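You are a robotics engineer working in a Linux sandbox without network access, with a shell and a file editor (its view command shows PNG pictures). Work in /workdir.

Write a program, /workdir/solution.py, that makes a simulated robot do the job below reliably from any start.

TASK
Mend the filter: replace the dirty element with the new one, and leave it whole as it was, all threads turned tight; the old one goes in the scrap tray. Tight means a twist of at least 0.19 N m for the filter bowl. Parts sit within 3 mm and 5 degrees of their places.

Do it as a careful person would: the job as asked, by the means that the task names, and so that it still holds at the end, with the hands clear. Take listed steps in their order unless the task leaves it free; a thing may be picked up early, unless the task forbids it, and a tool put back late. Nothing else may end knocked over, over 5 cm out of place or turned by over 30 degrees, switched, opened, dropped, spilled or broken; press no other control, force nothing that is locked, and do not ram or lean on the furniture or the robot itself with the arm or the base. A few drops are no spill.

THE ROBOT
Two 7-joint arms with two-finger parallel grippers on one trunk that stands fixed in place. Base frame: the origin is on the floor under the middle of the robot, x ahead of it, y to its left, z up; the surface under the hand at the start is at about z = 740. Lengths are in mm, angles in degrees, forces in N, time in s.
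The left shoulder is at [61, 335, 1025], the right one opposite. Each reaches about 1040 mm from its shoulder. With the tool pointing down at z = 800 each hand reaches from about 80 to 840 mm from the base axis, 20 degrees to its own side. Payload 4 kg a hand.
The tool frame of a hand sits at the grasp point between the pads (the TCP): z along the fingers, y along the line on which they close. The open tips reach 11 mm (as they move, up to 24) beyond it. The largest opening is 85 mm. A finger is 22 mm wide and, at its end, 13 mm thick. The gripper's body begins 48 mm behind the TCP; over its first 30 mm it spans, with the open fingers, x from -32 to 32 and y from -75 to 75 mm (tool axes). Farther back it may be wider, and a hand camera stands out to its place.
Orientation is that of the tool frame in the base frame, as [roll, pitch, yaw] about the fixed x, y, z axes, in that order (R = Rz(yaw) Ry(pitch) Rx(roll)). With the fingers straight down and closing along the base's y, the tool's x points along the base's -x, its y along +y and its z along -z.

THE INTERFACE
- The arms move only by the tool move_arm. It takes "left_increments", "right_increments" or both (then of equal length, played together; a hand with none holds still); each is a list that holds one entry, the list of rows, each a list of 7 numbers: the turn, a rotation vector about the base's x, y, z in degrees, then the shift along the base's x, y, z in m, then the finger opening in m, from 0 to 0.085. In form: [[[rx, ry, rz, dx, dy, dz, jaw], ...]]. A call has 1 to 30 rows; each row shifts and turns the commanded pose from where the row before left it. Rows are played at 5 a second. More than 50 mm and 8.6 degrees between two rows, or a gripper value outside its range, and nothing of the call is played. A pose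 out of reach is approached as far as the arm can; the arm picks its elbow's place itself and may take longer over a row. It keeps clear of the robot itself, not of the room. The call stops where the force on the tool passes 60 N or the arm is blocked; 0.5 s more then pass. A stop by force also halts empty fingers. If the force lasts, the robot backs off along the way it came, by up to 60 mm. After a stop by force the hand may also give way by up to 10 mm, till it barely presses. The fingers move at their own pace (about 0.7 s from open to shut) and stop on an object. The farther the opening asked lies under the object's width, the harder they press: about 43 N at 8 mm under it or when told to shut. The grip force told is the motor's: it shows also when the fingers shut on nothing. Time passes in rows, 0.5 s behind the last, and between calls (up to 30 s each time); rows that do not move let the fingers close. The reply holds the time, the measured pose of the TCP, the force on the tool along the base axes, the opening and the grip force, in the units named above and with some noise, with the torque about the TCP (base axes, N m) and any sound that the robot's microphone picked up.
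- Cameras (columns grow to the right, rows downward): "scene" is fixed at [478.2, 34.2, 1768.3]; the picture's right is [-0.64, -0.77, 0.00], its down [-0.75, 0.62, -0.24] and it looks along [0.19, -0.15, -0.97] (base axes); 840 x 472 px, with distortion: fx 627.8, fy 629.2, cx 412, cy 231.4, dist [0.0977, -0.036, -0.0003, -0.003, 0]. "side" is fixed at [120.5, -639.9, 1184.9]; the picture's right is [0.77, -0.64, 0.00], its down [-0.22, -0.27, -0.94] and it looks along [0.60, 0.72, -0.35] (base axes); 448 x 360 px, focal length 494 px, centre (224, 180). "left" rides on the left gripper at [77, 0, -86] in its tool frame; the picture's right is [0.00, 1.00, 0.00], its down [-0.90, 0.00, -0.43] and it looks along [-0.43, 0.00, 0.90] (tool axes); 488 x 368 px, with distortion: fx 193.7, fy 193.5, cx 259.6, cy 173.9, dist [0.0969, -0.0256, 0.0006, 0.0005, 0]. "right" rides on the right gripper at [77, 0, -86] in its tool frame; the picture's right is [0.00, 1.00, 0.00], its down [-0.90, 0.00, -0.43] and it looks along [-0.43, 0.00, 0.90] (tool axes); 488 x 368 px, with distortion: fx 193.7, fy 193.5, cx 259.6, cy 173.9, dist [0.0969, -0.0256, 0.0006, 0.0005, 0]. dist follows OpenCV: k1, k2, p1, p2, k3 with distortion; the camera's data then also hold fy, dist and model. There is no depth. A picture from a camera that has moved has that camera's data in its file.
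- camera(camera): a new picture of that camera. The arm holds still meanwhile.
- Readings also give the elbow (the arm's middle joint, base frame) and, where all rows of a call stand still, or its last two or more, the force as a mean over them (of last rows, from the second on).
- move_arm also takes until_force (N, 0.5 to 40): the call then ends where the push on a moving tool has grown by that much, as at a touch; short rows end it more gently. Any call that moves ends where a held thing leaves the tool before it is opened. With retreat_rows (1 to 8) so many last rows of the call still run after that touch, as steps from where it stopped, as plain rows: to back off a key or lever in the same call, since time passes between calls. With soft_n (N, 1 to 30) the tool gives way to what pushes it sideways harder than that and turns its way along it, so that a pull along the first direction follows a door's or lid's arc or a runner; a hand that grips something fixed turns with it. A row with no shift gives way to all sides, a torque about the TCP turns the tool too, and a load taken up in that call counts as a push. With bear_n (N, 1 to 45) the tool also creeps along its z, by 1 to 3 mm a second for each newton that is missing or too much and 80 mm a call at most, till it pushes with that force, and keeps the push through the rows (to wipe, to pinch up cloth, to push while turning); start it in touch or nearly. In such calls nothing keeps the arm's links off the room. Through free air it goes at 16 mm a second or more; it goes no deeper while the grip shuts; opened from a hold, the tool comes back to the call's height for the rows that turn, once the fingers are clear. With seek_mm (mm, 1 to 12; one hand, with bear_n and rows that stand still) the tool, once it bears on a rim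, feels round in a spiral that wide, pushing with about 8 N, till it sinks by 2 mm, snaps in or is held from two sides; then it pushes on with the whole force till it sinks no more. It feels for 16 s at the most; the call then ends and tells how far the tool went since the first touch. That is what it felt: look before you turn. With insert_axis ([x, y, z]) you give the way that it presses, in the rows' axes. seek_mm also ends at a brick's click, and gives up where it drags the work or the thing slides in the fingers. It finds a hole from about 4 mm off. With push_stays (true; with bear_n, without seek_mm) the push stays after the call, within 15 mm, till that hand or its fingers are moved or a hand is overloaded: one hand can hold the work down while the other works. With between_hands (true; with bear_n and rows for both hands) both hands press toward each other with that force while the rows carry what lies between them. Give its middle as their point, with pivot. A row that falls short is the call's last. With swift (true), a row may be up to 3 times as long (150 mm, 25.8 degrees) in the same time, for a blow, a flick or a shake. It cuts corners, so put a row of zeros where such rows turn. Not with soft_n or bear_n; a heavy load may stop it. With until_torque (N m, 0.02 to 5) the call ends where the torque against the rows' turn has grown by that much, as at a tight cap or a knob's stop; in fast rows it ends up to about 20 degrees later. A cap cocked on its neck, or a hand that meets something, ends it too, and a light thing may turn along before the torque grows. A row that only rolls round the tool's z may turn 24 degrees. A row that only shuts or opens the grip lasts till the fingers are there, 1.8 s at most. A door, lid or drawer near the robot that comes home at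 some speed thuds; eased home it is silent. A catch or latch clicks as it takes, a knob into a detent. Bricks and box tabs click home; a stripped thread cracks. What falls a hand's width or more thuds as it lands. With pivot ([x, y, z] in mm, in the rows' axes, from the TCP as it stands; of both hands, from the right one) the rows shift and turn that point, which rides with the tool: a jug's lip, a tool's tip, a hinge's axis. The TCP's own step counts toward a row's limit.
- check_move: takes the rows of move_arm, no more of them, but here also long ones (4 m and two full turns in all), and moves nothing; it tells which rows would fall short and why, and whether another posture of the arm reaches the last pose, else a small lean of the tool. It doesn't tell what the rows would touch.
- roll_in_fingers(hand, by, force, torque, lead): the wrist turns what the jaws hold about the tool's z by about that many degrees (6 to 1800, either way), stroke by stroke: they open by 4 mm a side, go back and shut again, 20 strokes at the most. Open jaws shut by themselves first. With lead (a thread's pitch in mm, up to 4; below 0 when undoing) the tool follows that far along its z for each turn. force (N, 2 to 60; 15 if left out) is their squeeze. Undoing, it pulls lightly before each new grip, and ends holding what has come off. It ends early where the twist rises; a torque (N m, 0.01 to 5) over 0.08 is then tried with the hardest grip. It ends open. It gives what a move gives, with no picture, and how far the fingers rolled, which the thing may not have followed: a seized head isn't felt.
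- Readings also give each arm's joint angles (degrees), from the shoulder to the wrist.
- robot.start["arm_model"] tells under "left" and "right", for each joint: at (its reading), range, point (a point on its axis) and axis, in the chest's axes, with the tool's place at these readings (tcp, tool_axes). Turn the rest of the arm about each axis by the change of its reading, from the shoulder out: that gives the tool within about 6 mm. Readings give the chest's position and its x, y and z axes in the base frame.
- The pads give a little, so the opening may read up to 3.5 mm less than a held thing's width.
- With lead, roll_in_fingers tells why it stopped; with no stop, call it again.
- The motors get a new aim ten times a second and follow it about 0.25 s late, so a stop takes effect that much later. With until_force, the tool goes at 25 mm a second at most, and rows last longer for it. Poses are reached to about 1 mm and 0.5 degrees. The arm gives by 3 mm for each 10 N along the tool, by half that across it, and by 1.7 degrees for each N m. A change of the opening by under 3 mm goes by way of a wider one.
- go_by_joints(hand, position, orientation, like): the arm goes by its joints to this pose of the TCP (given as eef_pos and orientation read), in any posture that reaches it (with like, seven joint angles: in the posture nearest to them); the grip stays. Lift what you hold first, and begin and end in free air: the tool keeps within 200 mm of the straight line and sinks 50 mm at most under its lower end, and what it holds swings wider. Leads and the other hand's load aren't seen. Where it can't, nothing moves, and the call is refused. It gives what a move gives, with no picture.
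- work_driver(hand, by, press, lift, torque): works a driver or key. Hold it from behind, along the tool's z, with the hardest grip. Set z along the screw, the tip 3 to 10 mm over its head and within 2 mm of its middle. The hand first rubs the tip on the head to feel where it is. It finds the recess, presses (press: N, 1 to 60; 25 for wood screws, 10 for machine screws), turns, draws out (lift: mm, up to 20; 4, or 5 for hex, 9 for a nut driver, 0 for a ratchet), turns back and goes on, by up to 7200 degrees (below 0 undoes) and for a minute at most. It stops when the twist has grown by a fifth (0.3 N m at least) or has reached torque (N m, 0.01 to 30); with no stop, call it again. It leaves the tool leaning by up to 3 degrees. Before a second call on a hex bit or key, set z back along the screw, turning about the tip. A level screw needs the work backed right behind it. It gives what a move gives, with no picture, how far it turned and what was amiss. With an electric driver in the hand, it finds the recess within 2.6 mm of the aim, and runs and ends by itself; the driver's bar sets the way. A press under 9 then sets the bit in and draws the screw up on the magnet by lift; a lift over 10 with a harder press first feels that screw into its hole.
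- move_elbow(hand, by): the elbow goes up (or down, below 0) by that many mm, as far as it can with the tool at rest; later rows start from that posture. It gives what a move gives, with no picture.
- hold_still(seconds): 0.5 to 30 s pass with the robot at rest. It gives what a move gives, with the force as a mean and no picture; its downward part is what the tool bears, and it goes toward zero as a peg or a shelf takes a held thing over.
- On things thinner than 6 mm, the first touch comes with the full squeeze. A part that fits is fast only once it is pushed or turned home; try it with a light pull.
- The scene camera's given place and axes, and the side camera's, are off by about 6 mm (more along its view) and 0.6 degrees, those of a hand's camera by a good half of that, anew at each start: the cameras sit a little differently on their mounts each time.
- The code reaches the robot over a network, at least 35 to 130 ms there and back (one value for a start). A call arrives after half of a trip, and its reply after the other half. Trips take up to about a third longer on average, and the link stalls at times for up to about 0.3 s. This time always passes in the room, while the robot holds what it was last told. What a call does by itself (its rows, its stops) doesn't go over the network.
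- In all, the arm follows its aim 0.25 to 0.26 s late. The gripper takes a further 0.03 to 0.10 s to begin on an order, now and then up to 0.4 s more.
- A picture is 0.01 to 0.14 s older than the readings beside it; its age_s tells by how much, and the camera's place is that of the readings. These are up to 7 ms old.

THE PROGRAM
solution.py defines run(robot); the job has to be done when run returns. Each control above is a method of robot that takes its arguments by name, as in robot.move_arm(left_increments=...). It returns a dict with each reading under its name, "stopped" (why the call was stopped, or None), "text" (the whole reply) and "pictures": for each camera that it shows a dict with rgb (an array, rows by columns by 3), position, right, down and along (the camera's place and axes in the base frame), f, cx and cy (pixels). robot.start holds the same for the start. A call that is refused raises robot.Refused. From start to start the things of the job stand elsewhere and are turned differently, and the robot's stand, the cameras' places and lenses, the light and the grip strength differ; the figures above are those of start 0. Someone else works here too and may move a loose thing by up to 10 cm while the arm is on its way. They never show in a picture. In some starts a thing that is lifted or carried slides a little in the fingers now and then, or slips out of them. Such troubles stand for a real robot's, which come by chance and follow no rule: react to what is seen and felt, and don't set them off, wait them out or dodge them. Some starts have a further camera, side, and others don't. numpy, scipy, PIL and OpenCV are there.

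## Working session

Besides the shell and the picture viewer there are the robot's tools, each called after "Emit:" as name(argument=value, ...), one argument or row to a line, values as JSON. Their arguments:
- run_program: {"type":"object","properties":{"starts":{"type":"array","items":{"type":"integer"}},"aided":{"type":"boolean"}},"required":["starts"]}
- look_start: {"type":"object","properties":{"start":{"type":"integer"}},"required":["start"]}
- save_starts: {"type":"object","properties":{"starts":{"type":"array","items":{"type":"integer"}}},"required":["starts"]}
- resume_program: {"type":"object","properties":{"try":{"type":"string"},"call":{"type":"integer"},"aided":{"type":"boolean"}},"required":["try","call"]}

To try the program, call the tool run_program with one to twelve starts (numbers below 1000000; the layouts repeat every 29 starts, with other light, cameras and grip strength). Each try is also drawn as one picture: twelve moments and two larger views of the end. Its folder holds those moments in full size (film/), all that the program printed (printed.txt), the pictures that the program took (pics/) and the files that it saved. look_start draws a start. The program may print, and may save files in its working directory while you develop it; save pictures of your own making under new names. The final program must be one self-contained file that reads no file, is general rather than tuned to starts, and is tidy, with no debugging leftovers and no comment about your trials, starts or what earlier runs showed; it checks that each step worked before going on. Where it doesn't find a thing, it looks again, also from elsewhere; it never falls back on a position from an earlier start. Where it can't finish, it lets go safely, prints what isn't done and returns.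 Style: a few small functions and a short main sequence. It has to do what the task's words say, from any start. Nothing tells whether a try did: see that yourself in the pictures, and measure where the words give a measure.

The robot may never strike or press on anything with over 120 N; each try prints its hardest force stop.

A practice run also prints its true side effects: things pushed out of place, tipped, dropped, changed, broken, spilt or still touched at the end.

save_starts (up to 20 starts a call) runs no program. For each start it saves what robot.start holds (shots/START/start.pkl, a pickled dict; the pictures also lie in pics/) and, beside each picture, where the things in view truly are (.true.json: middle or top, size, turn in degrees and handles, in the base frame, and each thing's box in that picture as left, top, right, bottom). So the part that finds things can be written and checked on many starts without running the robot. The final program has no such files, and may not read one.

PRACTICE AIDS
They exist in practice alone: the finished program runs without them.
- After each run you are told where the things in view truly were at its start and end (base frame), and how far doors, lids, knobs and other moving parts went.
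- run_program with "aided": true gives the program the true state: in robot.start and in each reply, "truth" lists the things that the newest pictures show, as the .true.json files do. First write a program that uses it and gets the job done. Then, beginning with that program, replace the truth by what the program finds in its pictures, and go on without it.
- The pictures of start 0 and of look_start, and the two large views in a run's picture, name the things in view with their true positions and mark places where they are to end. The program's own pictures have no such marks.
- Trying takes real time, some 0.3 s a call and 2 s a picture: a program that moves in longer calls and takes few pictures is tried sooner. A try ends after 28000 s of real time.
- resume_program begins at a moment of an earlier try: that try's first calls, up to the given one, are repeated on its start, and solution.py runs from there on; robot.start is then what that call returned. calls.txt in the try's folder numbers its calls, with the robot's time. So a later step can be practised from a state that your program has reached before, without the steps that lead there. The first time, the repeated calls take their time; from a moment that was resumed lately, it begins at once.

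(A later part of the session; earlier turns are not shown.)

Emit:
run_program(
  starts=[1,2,8,9,10,12,13,15],
  aided=true,
)

```text
start 1: the program ran to its end; ended at 568 s after 277 calls; force stops 0; side effects: none; picture: runs/018_start1/film.png
truly, at the start (base frame, mm): new element middle [568.0, -145.0, 771.0], turned 159.0 degrees; filter bowl middle [635.0, -40.0, 824.0], turned -90.0 degrees; dirty element middle [635.0, -40.0, 811.0], turned -90.0 degrees; scrap tray top [645.0, 200.0, 744.0], turned -90.0 degrees; scrap tray middle [645.0, 200.0, 757.0], turned -90.0 degrees
truly, at the end (base frame, mm): new element middle [635.0, -40.0, 811.0], turned 37.0 degrees; filter bowl middle [635.0, -40.0, 824.0], turned -45.0 degrees; dirty element middle [649.0, 196.0, 775.0], turned -85.0 degrees; scrap tray top [645.0, 200.0, 744.0], turned -90.0 degrees; blue vee block middle [515.0, -660.0, 755.0], turned -84.0 degrees; blue vee block middle [590.0, -660.0, 755.0], turned -94.0 degrees; scrap tray middle [645.0, 200.0, 757.0], turned -90.0 degrees; blue vee block middle [515.0, -760.0, 755.0], turned -99.0 degrees; blue vee block middle [590.0, -760.0, 755.0], turned -78.0 degrees
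drop dirty; #78 part slipped out of fing; drop new; #110 part slipped out of fing; #149 new element is not seen ; #162 new element is not seen ; #175 new element is not seen ; #188 new element is not seen ; calls 277 pics 41 t 568.3 el 356 j2 10 cpu 63

start 2: the program ran to its end; ended at 579 s after 292 calls; force stops 0; side effects: none; picture: runs/018_start2/film.png
truly, at the start (base frame, mm): new element middle [678.0, -101.0, 771.0], turned -71.0 degrees; filter bowl middle [585.0, -40.0, 824.0], turned -90.0 degrees; dirty element middle [585.0, -40.0, 811.0], turned -90.0 degrees; scrap tray top [595.0, 200.0, 744.0], turned -90.0 degrees; scrap tray middle [595.0, 200.0, 757.0], turned -90.0 degrees
truly, at the end (base frame, mm): 
drop dirty; #88 part slipped out of fing; #107 part slipped out of fing; #138 part slipped out of fing; drop new; #173 part slipped out of fing; calls 292 pics 40 t 578.9 el 370 j2 9 cpu 66

start 8: the program ran to its end; ended at 455 s after 227 calls; force stops 0; side effects: none; picture: runs/018_start8/film.png
truly, at the start (base frame, mm): new element middle [647.0, -58.0, 771.0], turned -87.0 degrees; filter bowl middle [535.0, 60.0, 824.0], turned -90.0 degrees; dirty element middle [535.0, 60.0, 811.0], turned -90.0 degrees; scrap tray top [545.0, 300.0, 744.0], turned -90.0 degrees; scrap tray middle [545.0, 300.0, 757.0], turned -90.0 degrees
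truly, at the end (base frame, mm): new element middle [535.0, 60.0, 811.0], turned 13.0 degrees; filter bowl middle [535.0, 60.0, 824.0], turned -54.0 degrees; dirty element middle [545.0, 308.0, 775.0], turned -93.0 degrees; scrap tray top [545.0, 300.0, 744.0], turned -90.0 degrees; blue vee block middle [415.0, -560.0, 755.0], turned -84.0 degrees; blue vee block middle [490.0, -560.0, 755.0], turned -94.0 degrees; scrap tray middle [545.0, 300.0, 757.0], turned -90.0 degrees; blue vee block middle [415.0, -660.0, 755.0], turned -99.0 degrees; blue vee block middle [490.0, -660.0, 755.0], turned -78.0 degrees; red-tipped spool middle [410.0, -855.0, 803.0], turned -90.0 degrees
drop dirty; #85 part slipped out of fing; drop new; #120 part slipped out of fing; calls 227 pics 29 t 455.1 el 458 j2 10 cpu 47

start 9: the program ran to its end; ended at 600 s after 289 calls; force stops 0; side effects: none; picture: runs/018_start9/film.png
truly, at the start (base frame, mm): new element middle [522.0, -220.0, 771.0], turned -151.0 degrees; filter bowl middle [585.0, -40.0, 824.0], turned -90.0 degrees; dirty element middle [585.0, -40.0, 811.0], turned -90.0 degrees; scrap tray top [595.0, 200.0, 744.0], turned -90.0 degrees; scrap tray middle [595.0, 200.0, 757.0], turned -90.0 degrees
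truly, at the end (base frame, mm): new element middle [585.0, -40.0, 811.0], turned 132.0 degrees; filter bowl middle [585.0, -40.0, 824.0], turned -59.0 degrees; dirty element middle [600.0, 205.0, 759.0], turned -32.0 degrees; scrap tray top [595.0, 200.0, 744.0], turned -90.0 degrees; blue vee block middle [465.0, -660.0, 755.0], turned -84.0 degrees; scrap tray middle [595.0, 200.0, 757.0], turned -90.0 degrees; blue vee block middle [540.0, -660.0, 755.0], turned -94.0 degrees; blue vee block middle [465.0, -760.0, 755.0], turned -99.0 degrees; blue vee block middle [540.0, -760.0, 755.0], turned -78.0 degrees
drop dirty; #87 part slipped out of fing; drop new; #139 part slipped out of fing; #154 fingers met something on; #166 fingers met something on; #199 stopped in row 3 (left h; calls 289 pics 38 t 599.5 el 443 j2 9 cpu 60

start 10: the program ran to its end; ended at 479 s after 242 calls; force stops 0; side effects: none; picture: runs/018_start10/film.png
truly, at the start (base frame, mm): new element middle [430.0, -280.0, 771.0], turned -153.0 degrees; filter bowl middle [535.0, -40.0, 824.0], turned -90.0 degrees; dirty element middle [535.0, -40.0, 811.0], turned -90.0 degrees; scrap tray top [545.0, 200.0, 744.0], turned -90.0 degrees; scrap tray middle [545.0, 200.0, 757.0], turned -90.0 degrees
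truly, at the end (base frame, mm): 
drop dirty; #95 part slipped out of fing; drop new; #131 part slipped out of fing; calls 242 pics 29 t 479.4 el 356 j2 10 cpu 49

start 12: the program ran to its end; ended at 621 s after 297 calls; force stops 0; side effects: none; picture: runs/018_start12/film.png
truly, at the start (base frame, mm): new element middle [589.0, -170.0, 771.0], turned 90.0 degrees; filter bowl middle [685.0, -40.0, 824.0], turned -90.0 degrees; dirty element middle [685.0, -40.0, 811.0], turned -90.0 degrees; scrap tray top [695.0, 200.0, 744.0], turned -90.0 degrees; scrap tray middle [695.0, 200.0, 757.0], turned -90.0 degrees
truly, at the end (base frame, mm): new element middle [598.0, -336.0, 771.0], turned 70.0 degrees; filter bowl middle [723.0, -242.0, 783.0], turned -47.0 degrees; dirty element middle [688.0, 197.0, 775.0], turned 103.0 degrees; blue vee block middle [565.0, -660.0, 755.0], turned -84.0 degrees; blue vee block middle [640.0, -660.0, 755.0], turned -94.0 degrees; scrap tray middle [695.0, 200.0, 757.0], turned -90.0 degrees; blue vee block middle [565.0, -760.0, 755.0], turned -99.0 degrees; blue vee block middle [640.0, -760.0, 755.0], turned -78.0 degrees
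drop dirty; #78 part slipped out of fing; drop new; #111 part slipped out of fing; #146 new element is not seen ; #159 new element is not seen ; #172 new element is not seen ; #185 new element is not seen ; #198 new element is not seen ; #211 new element is not seen ; #224 new element is not seen ; #237 new element is not seen ; #250 new element is not seen ; #263 new element is not seen ; #276 new element is not seen ; #289 new element is not seen ; Not done: seat new element, put bowl on (the new element is not seen in the fingers)
calls 297 pics 57 t 620.5 el 349 j2 9 cpu 84

start 13: the program ran to its end; ended at 267 s after 132 calls; force stops 0; side effects: af old on the floor; af old was dropped, not set down; picture: runs/018_start13/film.png
truly, at the start (base frame, mm): new element middle [506.0, -200.0, 771.0], turned -137.0 degrees; filter bowl middle [635.0, -40.0, 824.0], turned -90.0 degrees; dirty element middle [635.0, -40.0, 811.0], turned -90.0 degrees; scrap tray top [645.0, 200.0, 744.0], turned -90.0 degrees; scrap tray middle [645.0, 200.0, 757.0], turned -90.0 degrees
truly, at the end (base frame, mm): new element middle [506.0, -200.0, 771.0], turned -137.0 degrees; filter bowl middle [674.0, -225.0, 783.0], turned -46.0 degrees; dirty element middle [649.0, -125.0, 16.0], turned -115.0 degrees; scrap tray top [645.0, 200.0, 744.0], turned -90.0 degrees; blue vee block middle [515.0, -660.0, 755.0], turned -84.0 degrees; scrap tray middle [645.0, 200.0, 757.0], turned -90.0 degrees; blue vee block middle [590.0, -660.0, 755.0], turned -94.0 degrees; blue vee block middle [515.0, -760.0, 755.0], turned -99.0 degrees; blue vee block middle [590.0, -760.0, 755.0], turned -78.0 degrees
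drop dirty; #89 part slipped out of fing; #130 dirty element is not in ; Not done: scrap dirty element, seat new element, put bowl on (the dirty element is not in sight)
calls 132 pics 23 t 266.8 el 367 j2 11 cpu 31

start 15: the program ran to its end; ended at 443 s after 217 calls; force stops 0; side effects: none; picture: runs/018_start15/film.png
truly, at the start (base frame, mm): new element middle [721.0, -127.0, 771.0], turned 25.0 degrees; filter bowl middle [635.0, 10.0, 824.0], turned -90.0 degrees; dirty element middle [635.0, 10.0, 811.0], turned -90.0 degrees; scrap tray top [645.0, 250.0, 744.0], turned -90.0 degrees; scrap tray middle [645.0, 250.0, 757.0], turned -90.0 degrees
truly, at the end (base frame, mm): new element middle [635.0, 10.0, 811.0], turned 28.0 degrees; filter bowl middle [635.0, 10.0, 824.0], turned -51.0 degrees; dirty element middle [649.0, 242.0, 760.0], turned -26.0 degrees; scrap tray top [645.0, 253.0, 744.0], turned -90.0 degrees; blue vee block middle [515.0, -610.0, 755.0], turned -84.0 degrees; blue vee block middle [590.0, -610.0, 755.0], turned -94.0 degrees; scrap tray middle [645.0, 253.0, 757.0], turned -90.0 degrees; blue vee block middle [515.0, -710.0, 755.0], turned -99.0 degrees; blue vee block middle [590.0, -710.0, 755.0], turned -78.0 degrees
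drop dirty; #78 part slipped out of fing; drop new; #128 part slipped out of fing; calls 217 pics 26 t 442.8 el 351 j2 9 cpu 47
```

```bash
cd /workdir && wc -l core.py dbg.py d1.py && cat core.py | sed -n 1,430p
```

```text
  922 core.py
   81 dbg.py
    1 d1.py
 1004 total
"""Replace the dirty element of the air filter and screw its bowl back on tight.

Lengths are in mm and angles in degrees, in the base frame unless told otherwise.
"""
import contextlib
import itertools
import operator
from collections import namedtuple

import cv2
import numpy as np
from scipy.optimize import minimize
from scipy.spatial.transform import Rotation

BENCH = 740.0
SEAT = BENCH + 40                    # top of the filter head, where element and bowl sit
TRAVEL = 900.0                       # an empty hand at this height clears all the parts
AHEAD = np.array([600.0, 0, BENCH])  # middle of the bench area that the hands can reach
UP = np.array([0.0, 0.0, 1.0])
first = operator.itemgetter(0)
STROKE, PITCH = 225, 2.0             # turn of the wrist per stroke; rise of the bowl per turn
EASY_TWIST = 95                      # of the wrist: the hand camera stands out sideways
BORDER = 150                         # pixels added round a picture, for parts that reach out of it

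Pose = namedtuple("Pose", "foot axis")         # of a round part; the bowl's foot is its mouth
Stance = namedtuple("Stance", "tcp yaw lean")  # of a hand; it leans about its closing line
Plan = namedtuple("Plan", "cost arm grip stance place axis")  # to pick a part and put it down
BLOCKED = 60                                   # cost of a stance in which the hand hits something

# A part is three tubes (from, to, radius, bore): a body between two ends of the part's colour.
Part = namedtuple("Part", "name colour length radius grip_height tubes")
NEW = Part("new element", "blue", 62, 15.5, 42, ((0, 4, 15.5, 0), (4, 58, 14.5, 0), (58, 62, 15.5, 0)))
DIRTY = NEW._replace(name="dirty element")
BOWL = Part("bowl", "black", 87, 27, 47, ((0, 17, 27, 21.2), (17, 69, 22, 0), (69.5, 87, 18, 0)))


class Trouble(Exception):
    """A step did not go as planned."""


class Lost(Trouble):
    """A part shows in none of the views."""


class OutOfReach(Trouble):
    """The arm cannot follow the way it was given."""


# ---------------------------------------------------------------- geometry

def unit(vector):
    return np.asarray(vector, float) / np.linalg.norm(vector)


def ramp(value, zero, one):
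    return np.clip((value - zero) / (one - zero), 0, 1).astype(np.float32)


def heading(angle):
    return np.array([np.cos(np.radians(angle)), np.sin(np.radians(angle)), 0.0])


def bearing(vector):
    return np.degrees(np.arctan2(vector[1], vector[0]))


def nearest_turn(angle, to):
    return angle + 360 * round((to - angle) / 360)


def apart(a, b):
    """Level distance between points."""
    return np.linalg.norm((a - b)[..., :2], axis=-1)


def at_height(point, z):
    return np.array([point[0], point[1], z], float)


def box(*spans):
    return np.array(list(itertools.product(*spans)), float)


def middle(part, pose):
    return pose.foot + pose.axis * part.length / 2


def half_height(part, axis):
    return part.length / 2 * abs(axis[2]) + part.radius * np.hypot(*axis[:2])


def resting(part, point, axis):
    """The pose of the part when it stands or lies on the point."""
    return Pose(point + half_height(part, axis) * UP - part.length / 2 * axis, axis)


def clearance(points, rods):
    """Distance of each point from the nearest of the rods (end, end, radius, top) on the bench."""
    start, end, radius, top = (np.array(column) for column in zip(*rods))
    offset, line = points[:, None, :2] - start[:, :2], (end - start)[:, :2]
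    share = np.clip((offset * line).sum(-1) / ((line ** 2).sum(-1) + 1e-6), 0, 1)
    return np.maximum(apart(offset, share[..., None] * line) - radius, points[:, 2:] - top).min(1)


def hand_points(opening):
    """Points all through the fingers, body, camera and wrist of a hand, in tool axes."""
    half = opening / 2
    blocks = [((-32, 32), (-75, 75), (-80, -48)), ((40, 100), (-22, 22), (-110, -75)), ((-48, 48), (-40, 40), (-260, -110))]
    for side in (1, -1):
        blocks += [((-11, 11), (side * half, side * (half + 13)), (-5, 22)),
                   ((-19, 19), (side * (half + 4), side * (half + 33)), (-40, -18))]
    return np.vstack([box(*(np.linspace(a, b, 2 + int(abs(b - a) / 21)) for a, b in block)) for block in blocks])


def square_to(axis):
    """Two directions square to the axis and to each other."""
    across = unit(np.cross(axis, [0.31, 0.57, 0.07]))
    return np.array([across, np.cross(axis, across)])


def tilt(pose):
    return np.degrees(np.arccos(np.clip(pose.axis[2], -1, 1)))


def tool_axes(yaw, lean):
    """Rotation matrix of a hand whose fingers point down, leaning towards heading(yaw)."""
    side = heading(yaw + 90)
    fingers = heading(yaw) * np.sin(np.radians(lean)) - UP * np.cos(np.radians(lean))
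    return np.column_stack([np.cross(side, fingers), side, fingers])


def turned(rotation_vector):
    return Rotation.from_rotvec(rotation_vector, degrees=True).as_matrix()


def turn_between(a, b):
    return Rotation.from_matrix(b @ a.T).as_rotvec(degrees=True)


# ---------------------------------------------------------------- seeing

class View:
    """A picture sorted into colour masks, against which models of the parts are matched."""

    def __init__(self, picture, around, shift=0, gripper=()):
        self.picture = picture
        self.eye = np.array(picture["position"], float) + shift
        self.axes = np.array([picture[key] for key in ("right", "down", "along")], float)
        self.close = bool(gripper)
        rgb = np.pad(picture["rgb"].astype(np.float32), ((BORDER,), (BORDER,), (0,))) + 1
        self.unhidden = np.pad(np.ones(picture["rgb"].shape[:2], np.float32), BORDER)
        for corners in gripper:
            cv2.fillConvexPoly(self.unhidden, cv2.convexHull(self.project(corners).astype(np.int32)), 0)
        bench = self.plan(rgb * self.unhidden[..., None], at_height(around, BENCH), 180)[0].reshape(-1, 3)
        bench = bench[bench.min(1) > np.maximum(0.6 * bench.max(1), 30)]
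        red, green, blue = cv2.split(rgb / np.median(bench if len(bench) else rgb[self.unhidden > 0], axis=0))
        warmth = (red - blue) / (red + blue)
        self.light = np.maximum(np.maximum(red, green), blue)
        self.masks = {"blue": ramp(-warmth, 0.08, 0.19) * ramp(blue, 0.12, 0.2),
                      "brown": ramp(warmth, 0.08, 0.2) * ramp(red, 0.05, 0.1),
                      "yellow": ramp(warmth, 0.25, 0.4) * ramp(red, 0.4, 0.6)}
        black = 0.55
        if self.close:  # the gripper shows how light black looks in this view
            inside = np.s_[BORDER:-BORDER, BORDER:-BORDER]
            black = 0.3 + 0.6 * min(0.5, np.median(self.light[inside][self.unhidden[inside] == 0]))
        self.masks["black"] = ramp(self.light, black + 0.16, black) * (1 - self.masks["blue"] - self.masks["brown"])

    def project(self, points):
        lens = self.picture
        local = (points - self.eye) @ self.axes.T
        xy = local[..., :2] / np.maximum(local[..., 2:], 10)
        r2 = np.minimum((xy ** 2).sum(-1, keepdims=True), 3)
        xy = xy * (1 + lens["dist"][0] * r2 + lens["dist"][1] * r2 ** 2)
        return xy * [lens["f"], lens["fy"]] + [lens["cx"], lens["cy"]] + BORDER

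    def plan(self, image, centre, span):
        """The image as it falls on the level square round centre, 2 mm a cell, and the cells."""
        steps = np.arange(-span, span + 1, 2.0)
        cells = centre + np.stack(np.meshgrid(steps, steps, [0], indexing="ij"), -1)[:, :, 0]
        return cv2.remap(image, self.project(cells).astype(np.float32), None, cv2.INTER_LINEAR), cells

    def draw(self, part, pose):
        """The window that the part fills, each tube's share of its pixels, and the pixels near it."""
        angles = np.radians(np.arange(0, 360, 15))
        ring = np.column_stack([np.cos(angles), np.sin(angles)]) @ square_to(pose.axis)
        tubes = np.array(part.tubes, float)
        rims = self.project(pose.foot + tubes[:, None, :2, None, None] * pose.axis
                            + tubes[:, 2:, None, None, None] * ring)
        margin = 0.55 * part.radius * self.picture["f"] / np.linalg.norm(middle(part, pose) - self.eye)
        size = np.array(self.light.shape[::-1])
        low = np.clip(rims.min((0, 1, 2, 3)) - margin, 0, size - 2).astype(int)
        high = np.clip(rims.max((0, 1, 2, 3)) + margin + 2, low + 2, size).astype(int)
        rims = np.round(16 * (3 * (rims - low) + 1)).astype(np.int32)
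        drawing = np.zeros(3 * (high - low)[::-1], np.uint8)
        level = (self.eye - pose.foot) @ pose.axis
        depth = np.maximum(tubes[:, 0] - level, level - tubes[:, 1])
        depth[1] += 1000 * (part is BOWL)  # its body is clear and hides nothing
        for i in np.argsort(-depth):
            cv2.fillConvexPoly(drawing, cv2.convexHull(rims[i, 0].reshape(-1, 2)), int(i) + 1, shift=4)
            if tubes[i, 3]:
                area, bore = cv2.intersectConvexConvex(*(cv2.convexHull(r).astype(np.float32) for r in rims[i, 1]))
                if area > 0:
                    cv2.fillConvexPoly(drawing, bore.astype(np.int32), 2, shift=4)
        shares = [cv2.resize(np.float32(drawing == i), tuple(high - low), interpolation=cv2.INTER_AREA) for i in (1, 2, 3)]
        gap = cv2.distanceTransform(np.uint8(drawing[1::3, 1::3] == 0), cv2.DIST_L2, 3)
        return np.s_[low[1]:high[1], low[0]:high[0]], shares, ramp(gap, margin, margin / 2)

    def match(self, part, pose, held=False):
        """Overlap, from 0 to 1, of the part's ends in this pose with what is seen of its colour."""
        window, (foot, body, head), near = self.draw(part, pose)
        seen, ends = self.masks[part.colour][window], foot + head
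        weight = self.unhidden[window] if part is BOWL else 1  # the gripper is black too
        stray = np.maximum(seen - ends, 0) * near * (1 - 0.9 * body * (part is BOWL))
        hits = [(np.minimum(seen, end) * weight).sum() for end in (foot, head)]
        expected = max((ends * weight).sum(), (0.5 if held else 0.9) * ends.sum(), 20)
        overlap = sum(hits) / (expected + (stray * weight).sum())
        if held or part is not BOWL and tilt(pose) == 0:
            return overlap
        return overlap * (0.4 + min(0.55, (hits[0] + 1) / (foot.sum() + 1), (hits[1] + 1) / (head.sum() + 1)))

    def fit(self, part, pose_at, unknowns, rounds=1, held=False):
        """Best (match, pose) among the poses pose_at(x) for x near zero."""
        x = np.zeros(unknowns)
        for _ in range(rounds):
            simplex = x - np.copysign(4, x) * np.eye(unknowns + 1, unknowns)
            best = minimize(lambda x: -self.match(part, pose_at(x), held), x, method="Nelder-Mead",
                            bounds=[(-15, 15)] * unknowns, options={"initial_simplex": simplex, "xatol": 0.15, "fatol": 1})
            x = best.x
        return -best.fun, pose_at(x)

    def search(self, part, around, span, support):
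        """(match, pose) of the part standing and lying on the support at each blob of its colour."""
        image, cells = self.plan(self.masks[part.colour] * self.unhidden, at_height(around, support + 40), span)
        blobs = cv2.GaussianBlur(image, (0, 0), 4.5) - cv2.GaussianBlur(image, (0, 0), 13)
        peaks = (blobs == cv2.dilate(blobs, np.ones((11, 11)))) & (blobs > 0.04)
        top = np.mean(part.tubes[-1][:2])
        for peak in cells[peaks][np.argsort(-blobs[peaks])][:14]:
            ray = (peak - self.eye) / (peak - self.eye)[2]
            yield self.fit(part, lambda x: Pose(peak + ray * (top - 40) + [*x, -top], UP), 2)

            def lying(x, angle):
                axis = heading(angle + 2 * x[2])
                return Pose(peak + ray * (part.radius - 40) + [*x[:2], 0] - top * axis, axis)
            angle = max(range(0, 360, 15), key=lambda a: self.match(part, lying([0, 0, 0], a)))
            yield self.fit(part, lambda x: lying(x, angle), 3)

    def kinship(self, part, pose):
        """How well the pleats' colour suits this element, from 0 to 1; a half if they are hidden."""
        if part is BOWL:
            return 1
        window, (_, pleats, _), _ = self.draw(part, pose)
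        pleats = pleats * self.unhidden[window]
        brown = ((self.masks["brown"][window] * pleats).sum() + 3) / (pleats.sum() + 6)
        return brown if part is DIRTY else 1 - brown

    def filter_head(self):
        """Foot of the bowl that stands between two brass fittings, and their line; or two Nones."""
        head, best = (None, None), 0.6
        for score, pose in self.search(BOWL, AHEAD, 350, SEAT):
            brass, cells = self.plan(self.masks["yellow"], pose.foot - 20 * UP, 64)
            brass = cv2.blur(brass, (5, 5))
            opposed = np.minimum(brass, brass[::-1, ::-1]) * (apart(cells, pose.foot) > 44)
            if score > best and tilt(pose) < 1 and opposed.max() > 0.15:
                fitting = cells.reshape(-1, 3)[opposed.argmax()]
                head, best = (pose.foot, heading(bearing(fitting - pose.foot))), score
        return head

    def tray_rim(self, around):
        """The yellow tray's rim as (middle, size, angle), or None."""
        yellow, cells = self.plan(self.masks["yellow"], at_height(around, BENCH + 35), 400)
        yellow = cv2.morphologyEx(np.uint8(yellow > 0.5), cv2.MORPH_OPEN, np.ones((7, 7)))
        outlines = cv2.findContours(yellow, cv2.RETR_EXTERNAL, cv2.CHAIN_APPROX_SIMPLE)[0]
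        if not outlines or max(map(cv2.contourArea, outlines)) < 1500:
            return None
        columns, rows = max(outlines, key=cv2.contourArea)[:, 0].T
        return cv2.minAreaRect(np.float32(cells[rows, columns, :2]))

    def bare_bench(self, around):
        """Cells of the bench beside a point, and their distance from any edge or thing."""
        light, cells = self.plan(self.light, at_height(around, BENCH), 380)
        contrast = cv2.morphologyEx(cv2.GaussianBlur(light, (0, 0), 1.2), cv2.MORPH_GRADIENT, np.ones((3, 3)))
        room = 2 * cv2.distanceTransform(np.uint8((contrast < 0.07) & (abs(light - 1) < 0.4)), cv2.DIST_L2, 5)
        cells, room = cells[::5, ::5], room[::5, ::5]
        beside = (abs(cells[..., 0] - around[0] + 30) <= 70) & (apart(cells, around) < 330)
        return cells[beside], room[beside]


# ---------------------------------------------------------------- moving

class Arm:
    """One arm. Its twist is the yaw counted from the way it reaches out, towards its own side."""

    def __init__(self, robot, side):
        self.robot, self.side, self.reply = robot, side, robot.start
        self.sign = 1 if side == "left" else -1
        self.shoulder = np.array([61.0, 335.0 * self.sign, 1025.0])
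        self.lane = (-300, 355) if side == "left" else (-600, 110)  # clear of the wall and the other hand
        self.rest = np.array([415.0, 300, 1010] if side == "left" else [390.0, -500, 1010])
        self.failed = []  # stances that did not work out
        self.jaw = 85
        self.grip = None  # pose of the held part, in tool axes
        self.camera_shift = np.zeros(3)
        self.parked = False
        self.short = False  # whether the last move fell short of its aim
        self.aim, self.aim_axes = self.tcp, self.axes

    def read(self, name):
        return np.array(self.reply[f"{self.side}_{name}"], float)

    @property
    def tcp(self):
        return self.read("eef_pos")

    @property
    def axes(self):
        return Rotation.from_euler("xyz", self.read("orientation"), degrees=True).as_matrix()

    @property
    def yaw(self):
        """Yaw with its whole turns, as the wrist is wound."""
        wound = self.yaw_for(self.tcp, 180 - self.read("joint angles")[6])
        return nearest_turn(bearing(self.aim_axes[:, 1]) - 90, wound)

    @property
    def lean(self):
        fingers = self.aim_axes[:, 2]
        return np.degrees(np.arctan2(fingers @ heading(self.yaw), -fingers[2]))

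    @property
    def held(self):
        return Pose(self.tcp + self.axes @ self.grip.foot, self.axes @ self.grip.axis)

    def yaw_for(self, point, twist):
        return bearing(point - self.shoulder) + self.sign * twist

    def play(self, turns, shift, rests, **options):
        """Play one row per turn, sharing out the shift; returns why it was stopped, if it was."""
        rows = [[*turn, *(shift / len(turns) / 1000), self.jaw / 1000] for turn in turns]
        rows += [[0] * 6 + [self.jaw / 1000]] * rests
        self.parked = False
        for start in range(0, len(rows), 30):
            chunk = np.array(rows[start:start + 30], float)
            self.reply = self.robot.move_arm(**{f"{self.side}_increments": [chunk.tolist()]}, **options)
            stopped, self.short = self.reply["stopped"], "out of reach" in self.reply["text"]
            for row in chunk:
                self.aim, self.aim_axes = self.aim + 1000 * row[3:6], turned(row[:3]) @ self.aim_axes
            if stopped or self.short or "bear_n" in options:
                self.aim, self.aim_axes = self.tcp, self.axes
            if self.grip is not None and self.read("grip_width") < 20:
                self.grip = None
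                raise Trouble("the part slipped out of the fingers")
            if stopped or self.short:
                break
        return stopped

    def move(self, rise=0.0, turn=0.0, step=25.0, turn_step=22.5, rests=1, **options):
        """Rise and turn about the fingers (anticlockwise from above) from where the hand is."""
        count = int(max(1, np.ceil(abs(rise) / step), np.ceil(abs(turn) / turn_step)))
        return self.play([-self.aim_axes[:, 2] * turn / count] * count, rise * UP, rests, **options)

    def feel(self, rise, force=4):
        """Rise or sink slowly; true if something was met on the way."""
        return bool(self.move(rise, step=4, rests=0, until_force=force))

    def set_jaw(self, opening):
        self.jaw = opening
        self.move()

    def glide(self, stance, step):
        """One straight move to the stance."""
        start, end = np.array([self.yaw, self.lean]), np.array([stance.yaw, stance.lean])
        shift = stance.tcp - self.aim
        skew = turn_between(self.aim_axes, tool_axes(*start))
        count = int(np.ceil(max(1, np.linalg.norm(shift) / step, (np.linalg.norm(end - start) + np.linalg.norm(skew)) / 7.5)))
        way = [turned((share - 1) * skew) @ tool_axes(*(start + share * (end - start)))
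               for share in np.linspace(0, 1, count + 1)]
        stopped = self.play([turn_between(a, b) for a, b in zip(way, way[1:])], shift, 2)
        if stopped and "left the tool" not in stopped:
            raise Trouble(stopped)

    def go(self, stance, step=40.0, within=2.5):
        """Go straight to the stance, correcting until the readings agree with it."""
        for _ in range(4):
            self.glide(stance, step)
            miss = self.tcp - stance.tcp
            askew = np.linalg.norm(turn_between(self.axes, tool_axes(stance.yaw, stance.lean)))
            if np.linalg.norm(miss[:2]) < within and abs(miss[2]) < max(within, 2.5) and askew < 1.2:
                return
            if self.short:
                break
            if np.linalg.norm(self.aim - stance.tcp) < 0.01:
                self.aim = self.aim + miss * (1 if np.linalg.norm(miss) > 2.5 else 0.5)
                self.aim_axes = self.axes if askew > 1.2 else self.aim_axes
        if np.linalg.norm(miss) > max(within, 4) or askew > 3:
            self.failed.append(stance)
            raise OutOfReach("the hand cannot get there")

    def cross(self, stance, **pace):
        """Go to a stance above the parts; a wide or hard turn is made where the arm has room."""
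        if abs(stance.yaw - self.yaw) < 100:
            try:
                return self.go(stance, **pace)
            except OutOfReach:
                self.failed.pop()
        place = np.array([450.0, 150.0 * self.sign, max(self.tcp[2], stance.tcp[2])])
        self.glide(Stance(place, self.yaw, 0), 30)
        self.glide(Stance(place, stance.yaw, 0), 30)
        self.raise_elbow()
        self.go(stance, **pace)

    def raise_elbow(self):
        self.reply = self.robot.move_elbow(hand=self.side, by=200)
        self.aim, self.aim_axes = self.tcp, self.axes

    def travel(self, stance):
        """Bring the empty hand to the stance, passing above all the parts."""
        if apart(self.tcp, stance.tcp) > 15 or abs(self.yaw - stance.yaw) + abs(self.lean - stance.lean) > 15:
            if self.tcp[2] < TRAVEL - 10:
                self.move(TRAVEL - self.tcp[2])
            self.cross(stance._replace(tcp=at_height(stance.tcp, max(stance.tcp[2], TRAVEL))), within=6)
        if np.linalg.norm(self.tcp - stance.tcp) > 6:
            self.go(stance, step=20, within=6)

    def park(self):
        if not self.parked:
            self.travel(Stance(self.rest, self.yaw_for(self.rest, EASY_TWIST), 0))
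            self.parked = True

    def let_go(self):
        """Set down whatever is held, then release it."""
```

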